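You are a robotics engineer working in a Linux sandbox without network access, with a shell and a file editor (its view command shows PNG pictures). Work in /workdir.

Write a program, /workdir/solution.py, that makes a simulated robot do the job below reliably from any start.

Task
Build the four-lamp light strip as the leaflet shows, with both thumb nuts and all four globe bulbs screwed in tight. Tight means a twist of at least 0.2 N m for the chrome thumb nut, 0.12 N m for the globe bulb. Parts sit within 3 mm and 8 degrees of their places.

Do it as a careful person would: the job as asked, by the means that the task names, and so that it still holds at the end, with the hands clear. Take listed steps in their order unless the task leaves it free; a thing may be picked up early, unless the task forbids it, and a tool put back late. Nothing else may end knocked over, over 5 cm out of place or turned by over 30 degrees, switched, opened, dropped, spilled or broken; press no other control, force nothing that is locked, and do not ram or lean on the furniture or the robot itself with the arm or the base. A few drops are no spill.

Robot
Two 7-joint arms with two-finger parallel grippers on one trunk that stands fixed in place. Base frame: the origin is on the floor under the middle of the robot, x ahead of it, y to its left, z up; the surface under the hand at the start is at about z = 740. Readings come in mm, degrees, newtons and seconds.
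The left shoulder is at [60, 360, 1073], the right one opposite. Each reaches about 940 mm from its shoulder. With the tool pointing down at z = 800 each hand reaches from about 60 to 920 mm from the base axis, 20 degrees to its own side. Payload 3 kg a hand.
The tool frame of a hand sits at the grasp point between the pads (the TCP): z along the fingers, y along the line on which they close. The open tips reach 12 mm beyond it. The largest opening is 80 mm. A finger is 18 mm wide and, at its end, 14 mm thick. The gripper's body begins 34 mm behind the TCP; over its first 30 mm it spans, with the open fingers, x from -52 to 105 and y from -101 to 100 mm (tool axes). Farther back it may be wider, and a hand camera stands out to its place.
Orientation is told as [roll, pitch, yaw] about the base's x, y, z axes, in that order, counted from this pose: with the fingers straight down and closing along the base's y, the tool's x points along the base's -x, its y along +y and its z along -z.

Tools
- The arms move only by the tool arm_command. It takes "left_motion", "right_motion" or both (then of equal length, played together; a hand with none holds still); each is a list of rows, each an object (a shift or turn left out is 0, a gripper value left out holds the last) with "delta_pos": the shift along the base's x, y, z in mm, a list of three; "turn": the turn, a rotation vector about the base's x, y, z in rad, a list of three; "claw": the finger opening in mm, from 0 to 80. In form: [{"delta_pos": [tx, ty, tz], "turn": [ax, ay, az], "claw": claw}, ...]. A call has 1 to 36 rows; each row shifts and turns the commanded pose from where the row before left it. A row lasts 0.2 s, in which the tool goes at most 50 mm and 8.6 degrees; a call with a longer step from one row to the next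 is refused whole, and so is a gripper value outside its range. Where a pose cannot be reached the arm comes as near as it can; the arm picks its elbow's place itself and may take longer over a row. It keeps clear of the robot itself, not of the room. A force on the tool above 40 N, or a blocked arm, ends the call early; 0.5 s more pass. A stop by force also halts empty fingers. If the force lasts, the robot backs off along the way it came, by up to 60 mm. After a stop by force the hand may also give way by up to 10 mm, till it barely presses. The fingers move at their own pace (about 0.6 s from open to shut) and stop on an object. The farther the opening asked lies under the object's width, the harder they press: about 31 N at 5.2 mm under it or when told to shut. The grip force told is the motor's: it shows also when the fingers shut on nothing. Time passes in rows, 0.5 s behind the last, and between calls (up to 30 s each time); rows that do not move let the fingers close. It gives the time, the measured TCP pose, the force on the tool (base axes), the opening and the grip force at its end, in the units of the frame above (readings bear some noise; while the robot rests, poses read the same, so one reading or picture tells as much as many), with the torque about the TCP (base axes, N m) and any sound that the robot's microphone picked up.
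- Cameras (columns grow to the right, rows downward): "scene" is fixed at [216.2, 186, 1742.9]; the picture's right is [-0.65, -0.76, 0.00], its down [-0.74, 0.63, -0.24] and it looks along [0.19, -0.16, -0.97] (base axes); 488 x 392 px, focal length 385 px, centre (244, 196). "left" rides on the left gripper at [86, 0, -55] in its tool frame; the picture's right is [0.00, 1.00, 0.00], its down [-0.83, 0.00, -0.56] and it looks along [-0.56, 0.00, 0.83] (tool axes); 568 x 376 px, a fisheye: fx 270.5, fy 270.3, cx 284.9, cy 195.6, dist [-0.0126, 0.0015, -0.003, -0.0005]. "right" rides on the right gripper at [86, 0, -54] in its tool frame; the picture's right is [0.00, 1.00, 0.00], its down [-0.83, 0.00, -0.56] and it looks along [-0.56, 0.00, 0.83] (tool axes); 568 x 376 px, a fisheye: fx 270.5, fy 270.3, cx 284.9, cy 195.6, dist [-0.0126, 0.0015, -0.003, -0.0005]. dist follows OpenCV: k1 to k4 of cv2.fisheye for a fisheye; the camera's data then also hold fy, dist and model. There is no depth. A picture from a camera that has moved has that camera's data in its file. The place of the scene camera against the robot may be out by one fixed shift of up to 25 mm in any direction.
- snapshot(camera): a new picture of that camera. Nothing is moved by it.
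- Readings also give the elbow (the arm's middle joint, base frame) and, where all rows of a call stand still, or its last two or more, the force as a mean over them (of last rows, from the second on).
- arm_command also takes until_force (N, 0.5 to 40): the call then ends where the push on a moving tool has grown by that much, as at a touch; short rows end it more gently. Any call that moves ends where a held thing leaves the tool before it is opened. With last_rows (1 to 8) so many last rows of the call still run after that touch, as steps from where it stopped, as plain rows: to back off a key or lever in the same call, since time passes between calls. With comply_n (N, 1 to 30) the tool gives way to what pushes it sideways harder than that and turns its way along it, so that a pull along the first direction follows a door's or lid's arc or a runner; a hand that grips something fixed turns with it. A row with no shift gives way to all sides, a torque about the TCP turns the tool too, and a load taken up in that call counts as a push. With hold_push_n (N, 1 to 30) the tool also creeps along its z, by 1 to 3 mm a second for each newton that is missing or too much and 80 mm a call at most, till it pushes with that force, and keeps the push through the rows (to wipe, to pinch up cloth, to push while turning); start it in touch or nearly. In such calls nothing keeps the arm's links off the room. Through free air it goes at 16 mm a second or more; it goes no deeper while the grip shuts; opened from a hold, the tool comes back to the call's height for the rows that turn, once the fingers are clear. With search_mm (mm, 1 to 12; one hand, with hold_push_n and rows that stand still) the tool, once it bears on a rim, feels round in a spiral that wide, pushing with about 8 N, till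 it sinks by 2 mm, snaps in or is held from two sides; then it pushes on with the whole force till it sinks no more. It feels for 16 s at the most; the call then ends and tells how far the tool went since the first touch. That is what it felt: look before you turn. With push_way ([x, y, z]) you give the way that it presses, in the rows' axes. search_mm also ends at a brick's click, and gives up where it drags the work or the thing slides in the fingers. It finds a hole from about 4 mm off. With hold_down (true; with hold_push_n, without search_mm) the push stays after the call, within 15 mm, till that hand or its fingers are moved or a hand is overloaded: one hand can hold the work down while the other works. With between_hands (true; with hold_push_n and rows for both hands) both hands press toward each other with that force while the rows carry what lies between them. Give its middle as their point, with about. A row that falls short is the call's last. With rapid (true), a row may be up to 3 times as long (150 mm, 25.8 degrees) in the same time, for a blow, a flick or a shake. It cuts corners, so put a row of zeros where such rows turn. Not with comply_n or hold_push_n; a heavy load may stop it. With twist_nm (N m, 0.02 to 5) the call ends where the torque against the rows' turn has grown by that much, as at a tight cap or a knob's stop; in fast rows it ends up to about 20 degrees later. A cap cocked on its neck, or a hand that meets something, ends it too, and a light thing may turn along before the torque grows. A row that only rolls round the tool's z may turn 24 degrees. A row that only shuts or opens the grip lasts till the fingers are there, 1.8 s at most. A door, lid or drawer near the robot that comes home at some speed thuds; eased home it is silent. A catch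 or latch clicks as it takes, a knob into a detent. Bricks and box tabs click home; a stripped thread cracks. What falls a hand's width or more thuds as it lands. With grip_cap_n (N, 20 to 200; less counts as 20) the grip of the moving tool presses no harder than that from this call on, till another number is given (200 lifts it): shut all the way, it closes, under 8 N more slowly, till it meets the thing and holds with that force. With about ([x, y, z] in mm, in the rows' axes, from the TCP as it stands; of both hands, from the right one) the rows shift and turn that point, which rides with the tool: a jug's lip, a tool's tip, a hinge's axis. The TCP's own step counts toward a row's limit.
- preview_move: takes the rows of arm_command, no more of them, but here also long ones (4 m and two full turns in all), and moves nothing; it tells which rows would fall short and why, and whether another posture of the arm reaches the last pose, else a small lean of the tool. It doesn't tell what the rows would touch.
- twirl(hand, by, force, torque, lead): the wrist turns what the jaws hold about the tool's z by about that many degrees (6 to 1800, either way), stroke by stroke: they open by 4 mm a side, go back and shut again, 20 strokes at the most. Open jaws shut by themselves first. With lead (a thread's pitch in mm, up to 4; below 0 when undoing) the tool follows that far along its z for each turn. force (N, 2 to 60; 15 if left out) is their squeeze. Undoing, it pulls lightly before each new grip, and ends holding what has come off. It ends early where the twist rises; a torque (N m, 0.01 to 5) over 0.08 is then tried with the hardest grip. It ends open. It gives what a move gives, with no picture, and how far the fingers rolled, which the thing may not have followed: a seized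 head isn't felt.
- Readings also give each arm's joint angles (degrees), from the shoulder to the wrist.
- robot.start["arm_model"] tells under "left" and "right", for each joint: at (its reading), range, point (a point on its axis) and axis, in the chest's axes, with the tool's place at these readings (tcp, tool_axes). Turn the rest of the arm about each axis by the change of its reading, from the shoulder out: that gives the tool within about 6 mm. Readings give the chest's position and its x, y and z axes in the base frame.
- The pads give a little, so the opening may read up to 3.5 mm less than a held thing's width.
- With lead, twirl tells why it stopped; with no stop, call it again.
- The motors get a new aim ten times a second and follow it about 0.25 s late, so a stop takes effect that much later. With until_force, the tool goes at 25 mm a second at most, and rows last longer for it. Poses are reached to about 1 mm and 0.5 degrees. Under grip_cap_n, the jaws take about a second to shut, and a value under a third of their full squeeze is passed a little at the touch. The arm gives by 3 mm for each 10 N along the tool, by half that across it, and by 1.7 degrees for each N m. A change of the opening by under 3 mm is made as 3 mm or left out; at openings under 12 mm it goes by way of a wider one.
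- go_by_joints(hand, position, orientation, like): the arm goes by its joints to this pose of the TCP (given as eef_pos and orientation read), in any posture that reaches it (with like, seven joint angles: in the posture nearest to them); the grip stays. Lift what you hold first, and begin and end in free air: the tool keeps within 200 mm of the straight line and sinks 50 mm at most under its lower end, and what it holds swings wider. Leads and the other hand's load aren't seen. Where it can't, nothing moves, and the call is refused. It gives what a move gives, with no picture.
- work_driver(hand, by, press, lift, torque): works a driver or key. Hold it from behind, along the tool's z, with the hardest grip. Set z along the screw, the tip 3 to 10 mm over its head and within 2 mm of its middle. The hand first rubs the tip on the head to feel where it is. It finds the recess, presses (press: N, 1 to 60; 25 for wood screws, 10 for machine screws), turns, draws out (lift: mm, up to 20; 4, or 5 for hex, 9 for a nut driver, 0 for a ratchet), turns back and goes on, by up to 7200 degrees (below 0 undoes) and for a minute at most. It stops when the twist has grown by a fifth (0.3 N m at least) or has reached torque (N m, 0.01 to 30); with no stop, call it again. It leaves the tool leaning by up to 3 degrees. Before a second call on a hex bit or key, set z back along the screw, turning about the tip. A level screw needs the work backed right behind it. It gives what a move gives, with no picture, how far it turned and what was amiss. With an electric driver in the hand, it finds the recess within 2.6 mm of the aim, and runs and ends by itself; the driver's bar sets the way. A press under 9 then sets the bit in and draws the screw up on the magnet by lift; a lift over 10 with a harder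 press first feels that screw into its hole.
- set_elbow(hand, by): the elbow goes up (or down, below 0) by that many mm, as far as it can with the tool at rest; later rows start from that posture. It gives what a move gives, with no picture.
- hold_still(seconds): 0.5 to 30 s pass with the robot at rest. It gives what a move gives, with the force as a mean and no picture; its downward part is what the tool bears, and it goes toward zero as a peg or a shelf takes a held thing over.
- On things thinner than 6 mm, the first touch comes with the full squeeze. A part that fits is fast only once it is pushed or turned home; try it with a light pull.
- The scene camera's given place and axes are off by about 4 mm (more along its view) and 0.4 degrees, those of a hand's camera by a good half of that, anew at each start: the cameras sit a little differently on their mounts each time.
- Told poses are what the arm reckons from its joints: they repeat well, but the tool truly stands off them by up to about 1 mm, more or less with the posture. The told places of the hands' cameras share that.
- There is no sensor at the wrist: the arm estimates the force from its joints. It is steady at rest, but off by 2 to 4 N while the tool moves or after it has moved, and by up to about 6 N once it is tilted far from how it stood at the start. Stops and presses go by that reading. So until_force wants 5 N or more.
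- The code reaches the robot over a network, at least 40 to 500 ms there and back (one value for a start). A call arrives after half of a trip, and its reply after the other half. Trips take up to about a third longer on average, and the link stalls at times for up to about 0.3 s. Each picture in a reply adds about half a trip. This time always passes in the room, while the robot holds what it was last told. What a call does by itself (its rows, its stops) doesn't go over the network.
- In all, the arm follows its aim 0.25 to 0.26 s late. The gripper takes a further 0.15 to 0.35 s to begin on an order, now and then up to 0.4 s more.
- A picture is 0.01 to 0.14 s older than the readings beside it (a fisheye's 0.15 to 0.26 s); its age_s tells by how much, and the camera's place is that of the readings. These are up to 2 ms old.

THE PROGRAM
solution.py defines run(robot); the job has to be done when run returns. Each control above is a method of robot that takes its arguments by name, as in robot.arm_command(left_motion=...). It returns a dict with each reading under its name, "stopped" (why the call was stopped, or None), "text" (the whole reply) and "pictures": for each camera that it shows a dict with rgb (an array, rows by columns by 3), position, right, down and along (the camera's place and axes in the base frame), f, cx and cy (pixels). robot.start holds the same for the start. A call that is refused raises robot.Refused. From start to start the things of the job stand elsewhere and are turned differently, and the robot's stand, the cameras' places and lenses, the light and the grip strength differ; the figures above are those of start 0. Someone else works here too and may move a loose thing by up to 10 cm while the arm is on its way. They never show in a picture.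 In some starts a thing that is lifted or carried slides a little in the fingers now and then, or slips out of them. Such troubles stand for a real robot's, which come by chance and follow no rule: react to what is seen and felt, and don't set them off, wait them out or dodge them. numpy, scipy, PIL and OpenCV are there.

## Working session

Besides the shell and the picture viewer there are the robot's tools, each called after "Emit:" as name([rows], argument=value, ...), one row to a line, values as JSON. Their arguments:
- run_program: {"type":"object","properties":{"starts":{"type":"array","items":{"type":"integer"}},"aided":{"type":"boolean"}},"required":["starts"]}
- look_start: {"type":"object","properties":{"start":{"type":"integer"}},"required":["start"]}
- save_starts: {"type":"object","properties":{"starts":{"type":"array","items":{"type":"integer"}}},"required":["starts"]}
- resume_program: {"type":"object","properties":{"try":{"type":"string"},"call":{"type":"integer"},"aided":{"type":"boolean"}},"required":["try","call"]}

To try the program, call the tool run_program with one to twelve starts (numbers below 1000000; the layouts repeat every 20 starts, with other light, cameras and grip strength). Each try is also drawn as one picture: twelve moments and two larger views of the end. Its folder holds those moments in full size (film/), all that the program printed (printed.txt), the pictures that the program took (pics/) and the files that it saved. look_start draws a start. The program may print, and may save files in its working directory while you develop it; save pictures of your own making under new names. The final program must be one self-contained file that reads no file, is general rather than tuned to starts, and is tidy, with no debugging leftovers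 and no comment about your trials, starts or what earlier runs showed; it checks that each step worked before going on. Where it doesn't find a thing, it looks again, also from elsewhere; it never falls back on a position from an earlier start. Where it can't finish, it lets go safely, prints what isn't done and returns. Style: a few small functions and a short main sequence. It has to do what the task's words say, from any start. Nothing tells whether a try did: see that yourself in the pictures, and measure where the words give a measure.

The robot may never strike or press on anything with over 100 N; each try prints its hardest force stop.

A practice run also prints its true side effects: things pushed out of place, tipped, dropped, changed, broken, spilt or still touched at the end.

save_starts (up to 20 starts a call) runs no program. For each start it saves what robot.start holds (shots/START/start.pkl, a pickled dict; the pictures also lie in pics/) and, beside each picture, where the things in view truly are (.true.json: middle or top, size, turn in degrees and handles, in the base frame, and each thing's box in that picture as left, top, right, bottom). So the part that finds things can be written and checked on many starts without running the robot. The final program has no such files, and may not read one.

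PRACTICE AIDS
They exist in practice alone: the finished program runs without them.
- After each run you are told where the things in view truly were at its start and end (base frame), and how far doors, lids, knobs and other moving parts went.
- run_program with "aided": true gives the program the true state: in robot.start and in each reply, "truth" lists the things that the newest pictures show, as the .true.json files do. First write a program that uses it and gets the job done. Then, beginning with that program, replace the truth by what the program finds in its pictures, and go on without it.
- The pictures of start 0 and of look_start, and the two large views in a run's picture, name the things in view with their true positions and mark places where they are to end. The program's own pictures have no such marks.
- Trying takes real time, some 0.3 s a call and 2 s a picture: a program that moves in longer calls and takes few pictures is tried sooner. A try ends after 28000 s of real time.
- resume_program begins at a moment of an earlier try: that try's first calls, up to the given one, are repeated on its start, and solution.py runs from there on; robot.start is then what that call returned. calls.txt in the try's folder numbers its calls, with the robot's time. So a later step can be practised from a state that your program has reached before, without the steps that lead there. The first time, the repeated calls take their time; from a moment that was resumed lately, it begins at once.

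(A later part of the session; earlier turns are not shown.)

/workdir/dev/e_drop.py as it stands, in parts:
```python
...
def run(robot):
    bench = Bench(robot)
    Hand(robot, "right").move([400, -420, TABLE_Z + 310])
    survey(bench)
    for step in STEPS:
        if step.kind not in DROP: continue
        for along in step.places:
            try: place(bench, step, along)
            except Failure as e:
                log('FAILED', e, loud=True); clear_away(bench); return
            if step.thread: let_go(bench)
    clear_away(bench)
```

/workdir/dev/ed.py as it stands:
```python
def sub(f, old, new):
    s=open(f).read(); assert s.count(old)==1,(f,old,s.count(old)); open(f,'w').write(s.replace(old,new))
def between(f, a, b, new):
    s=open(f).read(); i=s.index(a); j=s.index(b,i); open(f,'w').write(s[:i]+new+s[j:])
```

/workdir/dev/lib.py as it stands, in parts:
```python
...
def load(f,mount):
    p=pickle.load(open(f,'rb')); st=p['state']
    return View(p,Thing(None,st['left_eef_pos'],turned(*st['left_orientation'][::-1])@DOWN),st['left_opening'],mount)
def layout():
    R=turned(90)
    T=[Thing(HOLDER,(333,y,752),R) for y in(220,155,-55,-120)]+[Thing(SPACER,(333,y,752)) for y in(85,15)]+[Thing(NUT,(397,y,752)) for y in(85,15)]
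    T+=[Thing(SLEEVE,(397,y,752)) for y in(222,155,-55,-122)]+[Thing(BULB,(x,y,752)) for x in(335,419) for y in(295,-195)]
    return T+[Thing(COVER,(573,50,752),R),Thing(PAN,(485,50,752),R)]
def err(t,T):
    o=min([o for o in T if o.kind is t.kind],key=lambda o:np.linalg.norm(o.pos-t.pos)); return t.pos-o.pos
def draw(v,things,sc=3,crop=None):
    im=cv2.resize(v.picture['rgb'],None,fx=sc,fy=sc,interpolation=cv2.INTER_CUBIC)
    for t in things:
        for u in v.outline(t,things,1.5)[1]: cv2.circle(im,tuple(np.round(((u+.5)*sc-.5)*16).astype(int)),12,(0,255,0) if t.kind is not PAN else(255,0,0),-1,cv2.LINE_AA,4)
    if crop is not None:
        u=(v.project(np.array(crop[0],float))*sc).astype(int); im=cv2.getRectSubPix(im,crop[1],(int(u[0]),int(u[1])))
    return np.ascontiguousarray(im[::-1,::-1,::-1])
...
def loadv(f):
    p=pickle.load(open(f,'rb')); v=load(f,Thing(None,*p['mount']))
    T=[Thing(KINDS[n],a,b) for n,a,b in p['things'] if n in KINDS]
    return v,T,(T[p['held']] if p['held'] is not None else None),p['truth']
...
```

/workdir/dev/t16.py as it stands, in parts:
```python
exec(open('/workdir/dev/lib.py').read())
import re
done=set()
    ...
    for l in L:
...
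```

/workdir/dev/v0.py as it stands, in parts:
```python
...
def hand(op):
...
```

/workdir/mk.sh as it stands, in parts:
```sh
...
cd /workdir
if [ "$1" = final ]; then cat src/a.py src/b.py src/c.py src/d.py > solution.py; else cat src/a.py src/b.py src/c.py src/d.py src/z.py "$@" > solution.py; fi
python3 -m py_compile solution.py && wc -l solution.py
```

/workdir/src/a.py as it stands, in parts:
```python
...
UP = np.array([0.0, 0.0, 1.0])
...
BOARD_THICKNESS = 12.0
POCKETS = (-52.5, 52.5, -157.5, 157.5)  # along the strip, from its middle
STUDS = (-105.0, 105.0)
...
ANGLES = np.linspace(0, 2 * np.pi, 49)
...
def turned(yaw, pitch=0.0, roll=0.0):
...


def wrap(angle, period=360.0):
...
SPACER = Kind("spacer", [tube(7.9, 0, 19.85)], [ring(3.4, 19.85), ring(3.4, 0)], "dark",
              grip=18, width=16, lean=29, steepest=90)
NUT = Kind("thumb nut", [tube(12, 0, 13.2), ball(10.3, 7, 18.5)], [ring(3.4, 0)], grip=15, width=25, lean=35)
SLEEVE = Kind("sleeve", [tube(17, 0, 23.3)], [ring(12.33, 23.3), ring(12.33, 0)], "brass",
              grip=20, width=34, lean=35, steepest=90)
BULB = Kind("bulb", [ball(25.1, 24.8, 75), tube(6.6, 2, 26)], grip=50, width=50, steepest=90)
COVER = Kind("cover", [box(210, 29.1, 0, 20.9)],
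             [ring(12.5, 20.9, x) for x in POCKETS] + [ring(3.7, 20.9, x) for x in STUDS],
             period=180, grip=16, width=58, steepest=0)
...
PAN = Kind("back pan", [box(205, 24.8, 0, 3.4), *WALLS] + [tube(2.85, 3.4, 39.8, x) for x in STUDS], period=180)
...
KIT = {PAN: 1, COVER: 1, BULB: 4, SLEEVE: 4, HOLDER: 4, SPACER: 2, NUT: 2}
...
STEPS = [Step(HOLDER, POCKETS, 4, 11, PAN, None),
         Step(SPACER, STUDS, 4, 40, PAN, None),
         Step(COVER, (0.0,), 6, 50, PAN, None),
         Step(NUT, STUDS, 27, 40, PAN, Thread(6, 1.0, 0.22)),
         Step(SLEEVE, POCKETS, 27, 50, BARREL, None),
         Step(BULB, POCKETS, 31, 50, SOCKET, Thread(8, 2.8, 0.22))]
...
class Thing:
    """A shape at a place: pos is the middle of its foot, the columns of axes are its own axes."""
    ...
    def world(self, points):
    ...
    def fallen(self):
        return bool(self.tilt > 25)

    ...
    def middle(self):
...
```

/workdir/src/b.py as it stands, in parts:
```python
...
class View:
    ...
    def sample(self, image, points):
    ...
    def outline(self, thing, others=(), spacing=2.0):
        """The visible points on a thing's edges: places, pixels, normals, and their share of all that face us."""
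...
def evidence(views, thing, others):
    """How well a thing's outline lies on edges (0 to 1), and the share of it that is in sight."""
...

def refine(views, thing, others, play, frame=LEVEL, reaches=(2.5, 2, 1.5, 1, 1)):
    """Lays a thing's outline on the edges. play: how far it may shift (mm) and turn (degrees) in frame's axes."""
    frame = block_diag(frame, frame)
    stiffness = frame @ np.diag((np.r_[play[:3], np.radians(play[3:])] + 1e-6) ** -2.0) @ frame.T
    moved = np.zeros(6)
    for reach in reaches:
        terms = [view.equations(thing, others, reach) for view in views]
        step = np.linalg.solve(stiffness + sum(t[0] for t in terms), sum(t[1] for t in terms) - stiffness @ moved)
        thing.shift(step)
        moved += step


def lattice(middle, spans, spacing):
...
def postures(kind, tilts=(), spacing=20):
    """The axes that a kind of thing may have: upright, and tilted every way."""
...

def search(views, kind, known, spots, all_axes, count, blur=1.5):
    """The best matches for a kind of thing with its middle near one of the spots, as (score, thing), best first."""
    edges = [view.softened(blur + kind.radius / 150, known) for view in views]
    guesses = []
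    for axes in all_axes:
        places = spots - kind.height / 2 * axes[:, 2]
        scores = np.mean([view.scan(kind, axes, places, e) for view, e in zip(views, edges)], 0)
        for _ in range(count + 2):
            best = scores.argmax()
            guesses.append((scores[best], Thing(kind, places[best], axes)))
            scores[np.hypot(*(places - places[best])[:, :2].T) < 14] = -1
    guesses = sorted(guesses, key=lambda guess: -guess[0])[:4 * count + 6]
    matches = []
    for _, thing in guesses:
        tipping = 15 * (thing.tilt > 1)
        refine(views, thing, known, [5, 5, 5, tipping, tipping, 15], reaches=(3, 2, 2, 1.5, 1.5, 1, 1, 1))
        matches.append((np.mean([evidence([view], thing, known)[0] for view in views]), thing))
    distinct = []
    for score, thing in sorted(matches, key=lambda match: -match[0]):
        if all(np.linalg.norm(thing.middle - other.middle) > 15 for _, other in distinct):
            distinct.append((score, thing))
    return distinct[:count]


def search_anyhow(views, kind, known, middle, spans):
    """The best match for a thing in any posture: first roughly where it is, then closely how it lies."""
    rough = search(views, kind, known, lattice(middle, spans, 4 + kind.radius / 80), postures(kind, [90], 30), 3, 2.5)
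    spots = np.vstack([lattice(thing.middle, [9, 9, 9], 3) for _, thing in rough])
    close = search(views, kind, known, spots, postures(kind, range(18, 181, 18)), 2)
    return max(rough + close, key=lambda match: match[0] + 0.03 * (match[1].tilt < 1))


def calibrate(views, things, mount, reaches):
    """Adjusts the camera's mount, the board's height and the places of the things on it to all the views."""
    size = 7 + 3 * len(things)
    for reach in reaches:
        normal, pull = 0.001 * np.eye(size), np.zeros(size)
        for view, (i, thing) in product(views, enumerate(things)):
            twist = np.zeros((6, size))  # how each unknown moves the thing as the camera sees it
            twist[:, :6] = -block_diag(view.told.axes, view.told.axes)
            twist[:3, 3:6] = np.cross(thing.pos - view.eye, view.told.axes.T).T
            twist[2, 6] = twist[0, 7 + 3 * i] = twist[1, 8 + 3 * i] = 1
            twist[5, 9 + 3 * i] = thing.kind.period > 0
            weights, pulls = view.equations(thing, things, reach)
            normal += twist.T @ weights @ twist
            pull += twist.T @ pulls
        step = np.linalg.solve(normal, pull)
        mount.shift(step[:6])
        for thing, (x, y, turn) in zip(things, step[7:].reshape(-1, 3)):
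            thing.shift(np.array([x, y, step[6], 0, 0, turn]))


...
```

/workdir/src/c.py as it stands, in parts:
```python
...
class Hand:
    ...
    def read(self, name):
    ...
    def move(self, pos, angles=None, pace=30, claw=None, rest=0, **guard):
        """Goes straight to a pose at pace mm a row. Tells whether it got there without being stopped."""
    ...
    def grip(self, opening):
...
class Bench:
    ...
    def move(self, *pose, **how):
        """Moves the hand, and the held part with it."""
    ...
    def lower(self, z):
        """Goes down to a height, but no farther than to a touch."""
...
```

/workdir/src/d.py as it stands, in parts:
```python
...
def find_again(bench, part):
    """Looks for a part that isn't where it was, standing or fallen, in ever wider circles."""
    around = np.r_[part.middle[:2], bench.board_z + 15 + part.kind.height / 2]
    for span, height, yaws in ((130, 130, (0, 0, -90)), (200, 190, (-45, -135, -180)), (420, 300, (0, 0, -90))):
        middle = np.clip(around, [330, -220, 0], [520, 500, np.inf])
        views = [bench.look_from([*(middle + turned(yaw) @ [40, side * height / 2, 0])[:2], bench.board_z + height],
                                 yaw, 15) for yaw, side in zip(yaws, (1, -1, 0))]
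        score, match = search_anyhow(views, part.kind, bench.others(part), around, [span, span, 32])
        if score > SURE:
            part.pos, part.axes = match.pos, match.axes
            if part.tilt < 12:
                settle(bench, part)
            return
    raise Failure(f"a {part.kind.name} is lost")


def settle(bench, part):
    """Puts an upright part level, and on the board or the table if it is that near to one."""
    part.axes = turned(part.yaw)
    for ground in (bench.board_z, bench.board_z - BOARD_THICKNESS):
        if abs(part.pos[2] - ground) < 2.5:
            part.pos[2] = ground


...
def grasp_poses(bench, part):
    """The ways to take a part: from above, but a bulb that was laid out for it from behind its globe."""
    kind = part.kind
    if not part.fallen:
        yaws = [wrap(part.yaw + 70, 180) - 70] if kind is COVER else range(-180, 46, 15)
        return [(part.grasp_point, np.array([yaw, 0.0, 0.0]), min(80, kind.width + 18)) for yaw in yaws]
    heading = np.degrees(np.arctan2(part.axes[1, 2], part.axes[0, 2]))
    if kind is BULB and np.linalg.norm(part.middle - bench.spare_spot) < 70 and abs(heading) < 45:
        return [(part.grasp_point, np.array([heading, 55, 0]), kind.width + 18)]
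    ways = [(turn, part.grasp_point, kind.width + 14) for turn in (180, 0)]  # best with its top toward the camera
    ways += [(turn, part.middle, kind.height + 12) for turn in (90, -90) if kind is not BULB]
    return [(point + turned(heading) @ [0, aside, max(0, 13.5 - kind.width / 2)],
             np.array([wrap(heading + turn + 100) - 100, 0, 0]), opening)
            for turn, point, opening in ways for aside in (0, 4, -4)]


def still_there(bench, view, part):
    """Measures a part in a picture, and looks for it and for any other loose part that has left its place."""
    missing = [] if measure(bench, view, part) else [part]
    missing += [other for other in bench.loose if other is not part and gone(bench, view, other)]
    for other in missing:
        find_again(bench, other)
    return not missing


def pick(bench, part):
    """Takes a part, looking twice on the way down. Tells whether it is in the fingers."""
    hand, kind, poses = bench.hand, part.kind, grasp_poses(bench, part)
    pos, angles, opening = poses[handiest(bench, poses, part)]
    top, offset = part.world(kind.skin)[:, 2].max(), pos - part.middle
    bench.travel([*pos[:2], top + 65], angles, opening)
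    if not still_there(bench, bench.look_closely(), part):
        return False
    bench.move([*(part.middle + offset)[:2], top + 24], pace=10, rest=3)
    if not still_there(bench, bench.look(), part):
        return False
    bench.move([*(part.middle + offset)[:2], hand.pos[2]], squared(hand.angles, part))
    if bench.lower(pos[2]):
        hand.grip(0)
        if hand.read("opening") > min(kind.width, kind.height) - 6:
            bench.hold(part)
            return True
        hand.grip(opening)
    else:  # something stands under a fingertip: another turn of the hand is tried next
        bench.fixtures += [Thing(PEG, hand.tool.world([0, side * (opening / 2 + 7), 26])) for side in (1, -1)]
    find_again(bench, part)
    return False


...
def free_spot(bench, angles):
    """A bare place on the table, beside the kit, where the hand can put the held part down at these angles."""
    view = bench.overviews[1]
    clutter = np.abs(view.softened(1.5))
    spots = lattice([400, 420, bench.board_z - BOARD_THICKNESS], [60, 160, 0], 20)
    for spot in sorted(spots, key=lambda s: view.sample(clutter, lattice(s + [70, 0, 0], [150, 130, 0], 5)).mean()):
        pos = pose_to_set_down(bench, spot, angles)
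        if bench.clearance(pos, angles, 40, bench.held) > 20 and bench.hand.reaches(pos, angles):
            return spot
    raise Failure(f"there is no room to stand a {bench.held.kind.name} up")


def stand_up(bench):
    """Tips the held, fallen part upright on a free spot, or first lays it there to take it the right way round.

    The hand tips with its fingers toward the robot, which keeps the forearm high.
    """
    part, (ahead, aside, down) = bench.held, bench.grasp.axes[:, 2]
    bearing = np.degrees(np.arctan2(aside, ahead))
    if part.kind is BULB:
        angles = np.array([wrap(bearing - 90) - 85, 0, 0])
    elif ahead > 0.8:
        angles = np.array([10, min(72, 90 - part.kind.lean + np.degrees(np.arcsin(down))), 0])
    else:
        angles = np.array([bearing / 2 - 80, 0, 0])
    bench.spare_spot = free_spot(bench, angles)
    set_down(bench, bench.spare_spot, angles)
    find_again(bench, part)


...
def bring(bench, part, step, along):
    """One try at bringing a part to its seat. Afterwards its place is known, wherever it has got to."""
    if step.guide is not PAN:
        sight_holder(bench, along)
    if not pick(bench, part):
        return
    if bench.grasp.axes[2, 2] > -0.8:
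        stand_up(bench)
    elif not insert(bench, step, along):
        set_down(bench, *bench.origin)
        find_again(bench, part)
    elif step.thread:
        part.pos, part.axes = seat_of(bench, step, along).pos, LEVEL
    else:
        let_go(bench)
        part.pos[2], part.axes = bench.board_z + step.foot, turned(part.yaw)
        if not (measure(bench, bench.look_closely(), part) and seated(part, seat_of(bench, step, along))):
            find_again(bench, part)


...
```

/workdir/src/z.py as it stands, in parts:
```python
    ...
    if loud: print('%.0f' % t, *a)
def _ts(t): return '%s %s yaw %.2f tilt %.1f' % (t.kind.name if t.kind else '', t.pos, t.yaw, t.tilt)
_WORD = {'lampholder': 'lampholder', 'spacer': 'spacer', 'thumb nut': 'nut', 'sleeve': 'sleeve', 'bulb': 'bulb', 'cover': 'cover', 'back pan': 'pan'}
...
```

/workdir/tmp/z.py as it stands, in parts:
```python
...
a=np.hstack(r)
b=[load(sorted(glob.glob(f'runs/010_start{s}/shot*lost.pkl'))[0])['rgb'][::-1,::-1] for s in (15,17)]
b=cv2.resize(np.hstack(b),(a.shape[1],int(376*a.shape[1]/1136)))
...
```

View /workdir/m.png

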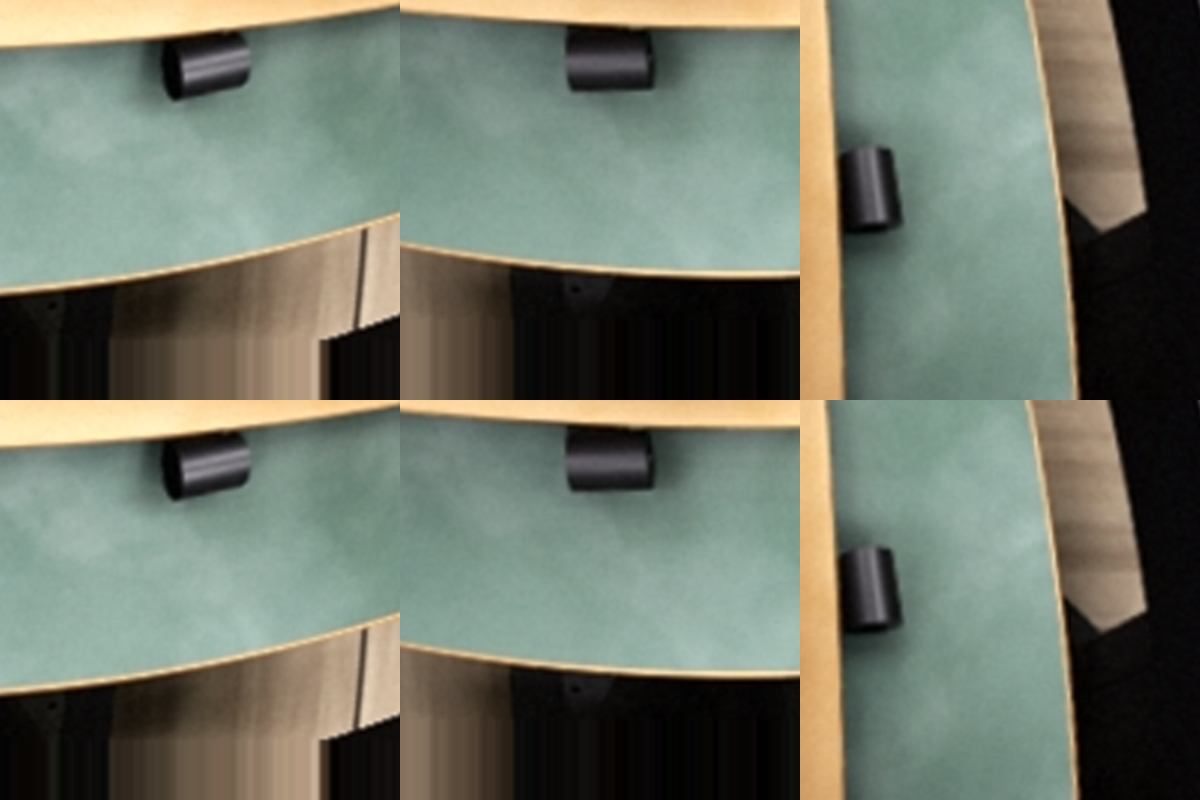

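```bash
cd /workdir; python3 - <<'E'
exec(open('dev/ed.py').read())
sub('src/b.py','count, blur=1.5):','count, tipping=0, blur=1.5):')
sub('src/b.py','''        tipping = 15 * (thing.tilt > 1)
''','')
sub('src/b.py','''        matches.append((np.mean([evidence([view], thing, known)[0] for view in views]), thing))
''','''        match, share = np.transpose([evidence([view], thing, known) for view in views])
        matches.append((np.mean(match * np.minimum(1, 2 * share)), thing))
''')
between('src/b.py','    rough = search(','def calibrate','''    spots = lattice(middle, spans, 4 + kind.radius / 80)
    rough = search(views, kind, known, spots, postures(kind, [90], 30), 3, tipping=10, blur=2.5)
    spots = np.vstack([lattice(thing.middle, [9, 9, 9], 3) for _, thing in rough])
    close = search(views, kind, known, spots, postures(kind, range(18, 181, 18)), 2, tipping=15)
    return max(rough + close, key=lambda match: match[0] + 0.03 * (not match[1].fallen))


''')
sub('src/a.py','self.tilt > 25','self.tilt > 10')
sub('src/d.py','[330, -220, 0]','[370, -220, 0]')
sub('src/d.py','''            if part.tilt < 12:
''','''            if not part.fallen and np.radians(part.tilt) * part.kind.radius < 4:
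''')
sub('src/d.py','''    part.axes = turned(part.yaw)
    for ground''','''    part.pos, part.axes = part.middle - part.kind.height / 2 * UP, turned(part.yaw)
    for ground''')
between('src/d.py','    heading = np.degrees(np.arctan2(part.axes[1, 2]','def still_there','''    heading, heights = np.degrees(np.arctan2(part.axes[1, 2], part.axes[0, 2])), part.world(kind.skin)[:, 2]
    if kind is BULB and np.linalg.norm(part.middle - bench.spare_spot) < 70 and abs(heading) < 45:
        return [(part.grasp_point, np.array([heading, 57, 0]), kind.width + 18)]
    ways = [(turn, part.grasp_point, kind.width + 14) for turn in (180, 0)]  # best with its top toward the camera
    if kind is not BULB and 70 < part.tilt < 110:
        ways += [(turn, part.middle, kind.height + 12) for turn in (90, -90)]
    lowest = [-np.inf, -np.inf, max(heights.min() + 13.5, heights.max() - 25)]
    return [(np.maximum(point + turned(heading) @ [0, aside, 0], lowest),
             np.array([wrap(heading + turn + 100) - 100, 0, 0]), opening)
            for turn, point, opening in ways for aside in (0, 4, -4)]


''')
sub('src/d.py','''    if bench.lower(pos[2]):
        hand.grip(0)
''','''    if not bench.lower(pos[2]):
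        bench.move(hand.pos + 1.5 * UP)
    if hand.pos[2] < pos[2] + 10:
        hand.grip(0)
''')
sub('src/d.py','lattice([400, 420, bench.board_z - BOARD_THICKNESS], [60, 160, 0], 20)','lattice([410, 420, bench.board_z - BOARD_THICKNESS], [20, 160, 0], 20)')
sub('src/d.py','lattice(s + [70, 0, 0], [150, 130, 0], 5)','lattice(s + [60, 0, 0], [140, 135, 0], 5)')
sub('src/d.py','''    elif ahead > 0.8:
        angles = np.array([10, min(72, 90 - part.kind.lean + np.degrees(np.arcsin(down))), 0])
''','''    elif abs(bearing) < 30 or down > 0.9:
        angles = np.array([15, np.clip(np.degrees(np.arccos(-down)) - part.kind.lean, 0, 72), 0])
''')
sub('src/d.py','bench.grasp.axes[2, 2] > -0.8','bench.grasp.axes[2, 2] > -0.95')
sub('src/z.py',"""'%s %s yaw %.2f tilt %.1f' % (t.kind.name if t.kind else '', t.pos, t.yaw, t.tilt)""","""'%s %s yaw %.2f tilt %.1f' % (t.kind.name if t.kind else '', t.pos, t.yaw, t.tilt) + (' mid %s' % t.middle if t.tilt > 10 else '')""")
s=open('dev/e_drop.py').read()
s=s.replace("        if step.kind not in DROP: continue\n","        if STEPS.index(step) > max(i for i, s in enumerate(STEPS) if s.kind in DROP): break\n")
open('dev/e_drop.py','w').write(s)
E
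(python3 dev/t16.py 024_start2 022_start17 021_start4 > tmp/a.txt &  python3 dev/t16.py 025_start3 > tmp/b.txt; wait); cat tmp/a.txt tmp/b.txt
cat > dev/c_drop.py <<'E'
DROP = {SPACER: STUDS, COVER: (0.0,), NUT: STUDS, SLEEVE: POCKETS[:3], BULB: POCKETS}; TILTS = [0, 20, 35]
E
./mk.sh dev/c_drop.py dev/e_drop.py
```

```text
024_start2 10 lampholder 0.72 [332.86 -55.74 773.17] tilt 0 head 134 TRUE [332.0, -56.0, 775.0] -90.0 0 32s
024_start2 19 lampholder 0.66 [312.51 170.45 773.01] tilt 0 head 44 TRUE [312.0, 171.0, 775.0] -98.0 0 30s
024_start2 28 lampholder 0.75 [ 313.72 -102.23  773.05] tilt 0 head 9 TRUE [313.0, -102.0, 775.0] -90.0 0 32s
024_start2 37 lampholder 0.70 [314.18 201.97 773.08] tilt 0 head 3 TRUE [314.0, 202.0, 775.0] -90.0 0 34s
024_start2 46 spacer 0.59 [223.55   4.22 746.99] tilt 109 head 0 TRUE [291.0, -15.0, 747.0] -175.0 90 11s
022_start17 45 sleeve 0.52 [370.42 -47.34 766.41] tilt 91 head 162 TRUE [370.0, -47.0, 768.0] -108.0 90 14s
021_start4 29 sleeve 0.75 [339.92 -36.74 762.8 ] tilt 0 head 175 TRUE [340.0, -36.0, 764.0] -88.0 0 14s
021_start4 62 cover 0.59 [574.52  46.   761.85] tilt 0 head 180 TRUE [575.0, 47.0, 762.0] -90.0 0 37s
025_start3 10 lampholder 0.63 [310.94 -39.33 773.35] tilt 0 head 38 TRUE [311.0, -39.0, 775.0] -96.0 0 32s
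025_start3 19 lampholder 0.48 [345.44 117.69 763.92] tilt 92 head 21 TRUE [345.0, 118.0, 764.0] -69.0 92 28s
025_start3 24 lampholder 0.71 [348.1  503.05 762.24] tilt 0 head -163 TRUE [348.0, 503.0, 763.0] 100.0 0 42s
025_start3 33 lampholder 0.62 [331.09 -59.23 764.01] tilt 90 head 156 TRUE [332.0, -59.0, 764.0] 156.0 92 33s
025_start3 38 lampholder 0.68 [342.36 -65.52 773.83] tilt 0 head 48 TRUE [343.0, -65.0, 775.0] -26.0 0 32s
025_start3 47 lampholder 0.68 [333.01 220.09 773.98] tilt 0 head 139 TRUE [333.0, 220.0, 775.0] -90.0 0 35s
025_start3 56 spacer 0.84 [332.28  15.41 760.91] tilt 1 head 90 TRUE [333.0, 16.0, 762.0] -90.0 0 13s
025_start3 65 spacer 0.83 [332.9   84.09 760.17] tilt 1 head -84 TRUE [333.0, 84.0, 762.0] -83.0 0 12s
1088 solution.py
```

```bash
cd /workdir; cat > dev/t17.py <<'E'
exec(open('/workdir/dev/lib.py').read())
V=[loadv(f'runs/024_start2/v{n:03d}.pkl') for n in (46,47,48)]; views=[v[0] for v in V]; T=V[0][1]
part=min((t for t in T if t.kind is SPACER),key=lambda t:t.pos[1]); O=[o for o in T if o is not part]
s,t=search_anyhow(views,SPACER,O,np.r_[part.middle[:2],T[0].pos[2]+25],[130,130,32])
print(s,t.middle,[evidence([v],t,O) for v in views])
cv2.imwrite('m.png',np.hstack([draw(v,[t],8,(t.middle,(400,400))) for v in views]))
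E
python3 dev/t17.py
```

```text
0.5850106222934928 [223.57   4.2  747.06] [(np.float64(0.6354106743405529), np.float64(0.7246376811594203)), (np.float64(0.6910749910031058), np.float64(0.6956521739130435)), (np.float64(0.42854620153681966), np.float64(1.0))]
```

View /workdir/m.png

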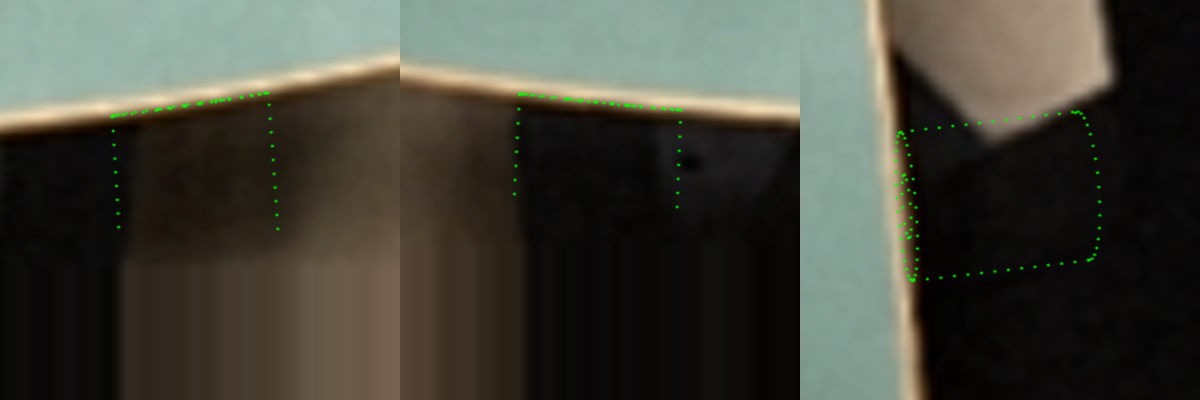

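```bash
cd /workdir; python3 - <<'E'
exec(open('dev/ed.py').read())
sub('src/b.py','''def refine(''','''def likeness(view, thing, others):
    """Like the evidence, but the edges have to run both ways, and a thing that is mostly out of sight counts less."""
    points, _, normals, share = view.outline(thing, others)
    match = (view.sample(view.edges, points) * normals.conj() ** 2).real
    weights = (normals[:, None] * np.exp(1j * ANGLES[:24:3])).real ** 4
    return np.sqrt(np.maximum(match @ weights / (weights.sum(0) + 1e-9), 0)).mean() ** 2 * min(1, 2 * share)


def refine(''')
sub('src/b.py','''        match, share = np.transpose([evidence([view], thing, known) for view in views])
        matches.append((np.mean(match * np.minimum(1, 2 * share)), thing))
''','''        matches.append((np.mean([likeness(view, thing, known) for view in views]), thing))
''')
E
cat > dev/t18.py <<'E'
exec(open('/workdir/dev/lib.py').read())
L=layout()
for r in sys.argv[1:]:
    views=[load(f'runs/{r}/v00{k}.pkl',Thing(None,np.zeros(3))) for k in range(3)]; found=[]; out=[]
    for kind,count in KIT.items():
        spots=lattice([500,0,752+kind.height/2],[280,450,0],2.5+kind.radius/80)
        m=search(views[:1] if kind.radius>100 else views,kind,found,spots,postures(kind),count+1)
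        found+=[t for s,t in m[:count]]
        out.append('%s %.2f/%.2f e%.0f'%(kind.name[:6],m[count-1][0],m[count][0] if len(m)>count else 0,max(np.linalg.norm(err(t,L)) for s,t in m[:count])))
    print(r,' | '.join(out),flush=True)
E
(python3 dev/t18.py 022_start0 022_start1 022_start15 022_start17 > tmp/a.txt;python3 dev/t16.py 022_start17 024_start3 >> tmp/a.txt) &  (python3 dev/t18.py 021_start4 021_start5 025_start2 025_start3 > tmp/b.txt; python3 dev/t17.py >> tmp/b.txt); wait; cat tmp/a.txt tmp/b.txt; grep -h "search" runs/022_start0/log.txt | head -7 | cut -c1-100
```

```text
022_start0 back p 0.40/0.30 e7 | cover 0.74/0.37 e7 | bulb 0.54/0.17 e5 | sleeve 0.65/0.20 e6 | lampho 0.52/0.19 e5 | spacer 0.76/0.25 e5 | thumb  0.57/0.15 e5
022_start1 back p 0.43/0.33 e6 | cover 0.76/0.43 e5 | bulb 0.57/0.17 e6 | sleeve 0.70/0.18 e8 | lampho 0.56/0.23 e7 | spacer 0.78/0.25 e7 | thumb  0.56/0.19 e6
022_start15 back p 0.46/0.33 e3 | cover 0.74/0.33 e2 | bulb 0.55/0.21 e3 | sleeve 0.67/0.20 e2 | lampho 0.55/0.22 e3 | spacer 0.78/0.27 e2 | thumb  0.53/0.06 e2
022_start17 back p 0.49/0.34 e5 | cover 0.78/0.46 e5 | bulb 0.56/0.17 e5 | sleeve 0.69/0.24 e5 | lampho 0.56/0.21 e5 | spacer 0.81/0.28 e4 | thumb  0.62/0.24 e5
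022_start17 45 sleeve 0.54 [370.42 -47.34 766.41] tilt 91 head 162 TRUE [370.0, -47.0, 768.0] -108.0 90 15s
024_start3 10 lampholder 0.67 [310.35 -38.76 773.9 ] tilt 0 head -37 TRUE [311.0, -39.0, 775.0] -96.0 0 30s
024_start3 19 lampholder 0.56 [365.29  96.02 766.97] tilt 99 head -23 TRUE [366.0, 96.0, 767.0] 75.0 101 33s
021_start4 back p 0.49/0.35 e2 | cover 0.74/0.31 e3 | bulb 0.55/0.16 e2 | sleeve 0.66/0.18 e2 | lampho 0.55/0.22 e2 | spacer 0.77/0.28 e2 | thumb  0.57/0.13 e2
021_start5 back p 0.48/0.34 e2 | cover 0.80/0.37 e2 | bulb 0.56/0.16 e2 | sleeve 0.68/0.17 e2 | lampho 0.57/0.21 e1 | spacer 0.81/0.31 e1 | thumb  0.62/0.15 e2
025_start2 back p 0.51/0.37 e3 | cover 0.78/0.36 e3 | bulb 0.56/0.15 e3 | sleeve 0.70/0.19 e3 | lampho 0.53/0.25 e3 | spacer 0.79/0.31 e3 | thumb  0.58/0.14 e3
025_start3 back p 0.49/0.35 e2 | cover 0.78/0.34 e2 | bulb 0.56/0.15 e1 | sleeve 0.67/0.22 e2 | lampho 0.55/0.20 e2 | spacer 0.78/0.29 e0 | thumb  0.60/0.12 e1
0.5401995856768804 [291.74 -14.79 746.57] [(np.float64(0.6311593727200507), np.float64(1.0)), (np.float64(0.43291376106955337), np.float64(1.0)), (np.float64(0.5230319004806573), np.float64(1.0))]
  13.6   search 63s [('0.43', 'back pan [482.09  44.63 749.38] yaw 89.84 tilt 0.0')]
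  13.6   search 29s [('0.74', 'cover [570.34  44.37 749.72] yaw 89.96 tilt 0.0')]
  13.6   search 6s [('0.70', 'bulb [ 416.38 -197.23  753.23] yaw -0.18 tilt 0.0'), ('0.67', 'bulb [4
  13.6   search 3s [('0.71', 'sleeve [394.94 151.46 747.77] yaw 0.65 tilt 0.0'), ('0.71', 'sleeve [3
  13.6   search 34s [('0.56', 'lampholder [331.6  216.6  749.31] yaw 90.48 tilt 0.0'), ('0.55', 'lam
  13.6   search 4s [('0.75', 'spacer [330.8   81.72 748.85] yaw -0.50 tilt 0.0'), ('0.75', 'spacer [
  13.6   search 5s [('0.60', 'thumb nut [394.72  81.25 749.15] yaw -0.24 tilt 0.0'), ('0.56', 'thumb
```

```bash
cd /workdir; cat > dev/t19.py <<'E'
exec(open('/workdir/dev/lib.py').read())
for r in sys.argv[1:]:
    views=[load(f'runs/{r}/v00{k}.pkl',Thing(None,np.zeros(3))) for k in range(8)]
    cover=Thing(COVER,(573,50,752),turned(90)); refine(views[:1],cover,[],[5,5,5,0,0,5],reaches=(4,3,2,1,1))
    spots=lattice([500,0,752+20],[280,450,0],2.5+PAN.radius/80)
    m=search(views[:1],PAN,[cover],spots,[turned(90),turned(87),turned(93)],3)
    print(r,[('%.2f'%s,t.pos.round()) for s,t in m]); t=m[0][1]
    print('  single',['%.2f'%likeness(v,t,[cover]) for v in views[:3]])
    out=[]
    for v in views[:3]:
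        u=Thing(PAN,t.pos,t.axes); refine([v],u,[cover],[5,5,5,2,2,2],reaches=(3,2,2,1.5,1,1,1)); out.append('%.2f'%likeness(v,u,[cover]))
    print('  each refined',out)
    v,T,_,_=loadv(f'runs/{r}/v008.pkl')
    for w in views: w.mount=v.mount
    print('  calibrated',['%.2f'%likeness(w,T[0],T) for w in views],flush=True)
E
python3 dev/t19.py 022_start0 022_start1 025_start2
```

```text
022_start0 [('0.40', array([482.,  45., 749.])), ('0.30', array([482.,  75., 749.])), ('0.29', array([482.,  14., 750.]))]
  single ['0.40', '0.47', '0.54']
  each refined ['0.42', '0.54', '0.58']
  calibrated ['0.43', '0.53', '0.57', '0.61', '0.55', '0.60', '0.52', '0.59']
022_start1 [('0.44', array([484.,  50., 746.])), ('0.33', array([484.,  80., 746.])), ('0.31', array([484.,  19., 749.]))]
  single ['0.44', '0.56', '0.41']
  each refined ['0.43', '0.59', '0.55']
  calibrated ['0.43', '0.58', '0.54', '0.60', '0.60', '0.61', '0.60', '0.61']
025_start2 [('0.51', array([483.,  47., 752.])), ('0.37', array([483.,  78., 751.])), ('0.34', array([483.,  16., 750.]))]
  single ['0.51', '0.50', '0.56']
  each refined ['0.51', '0.61', '0.60']
  calibrated ['0.50', '0.61', '0.60', '0.64', '0.61', '0.63', '0.55', '0.61']
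```

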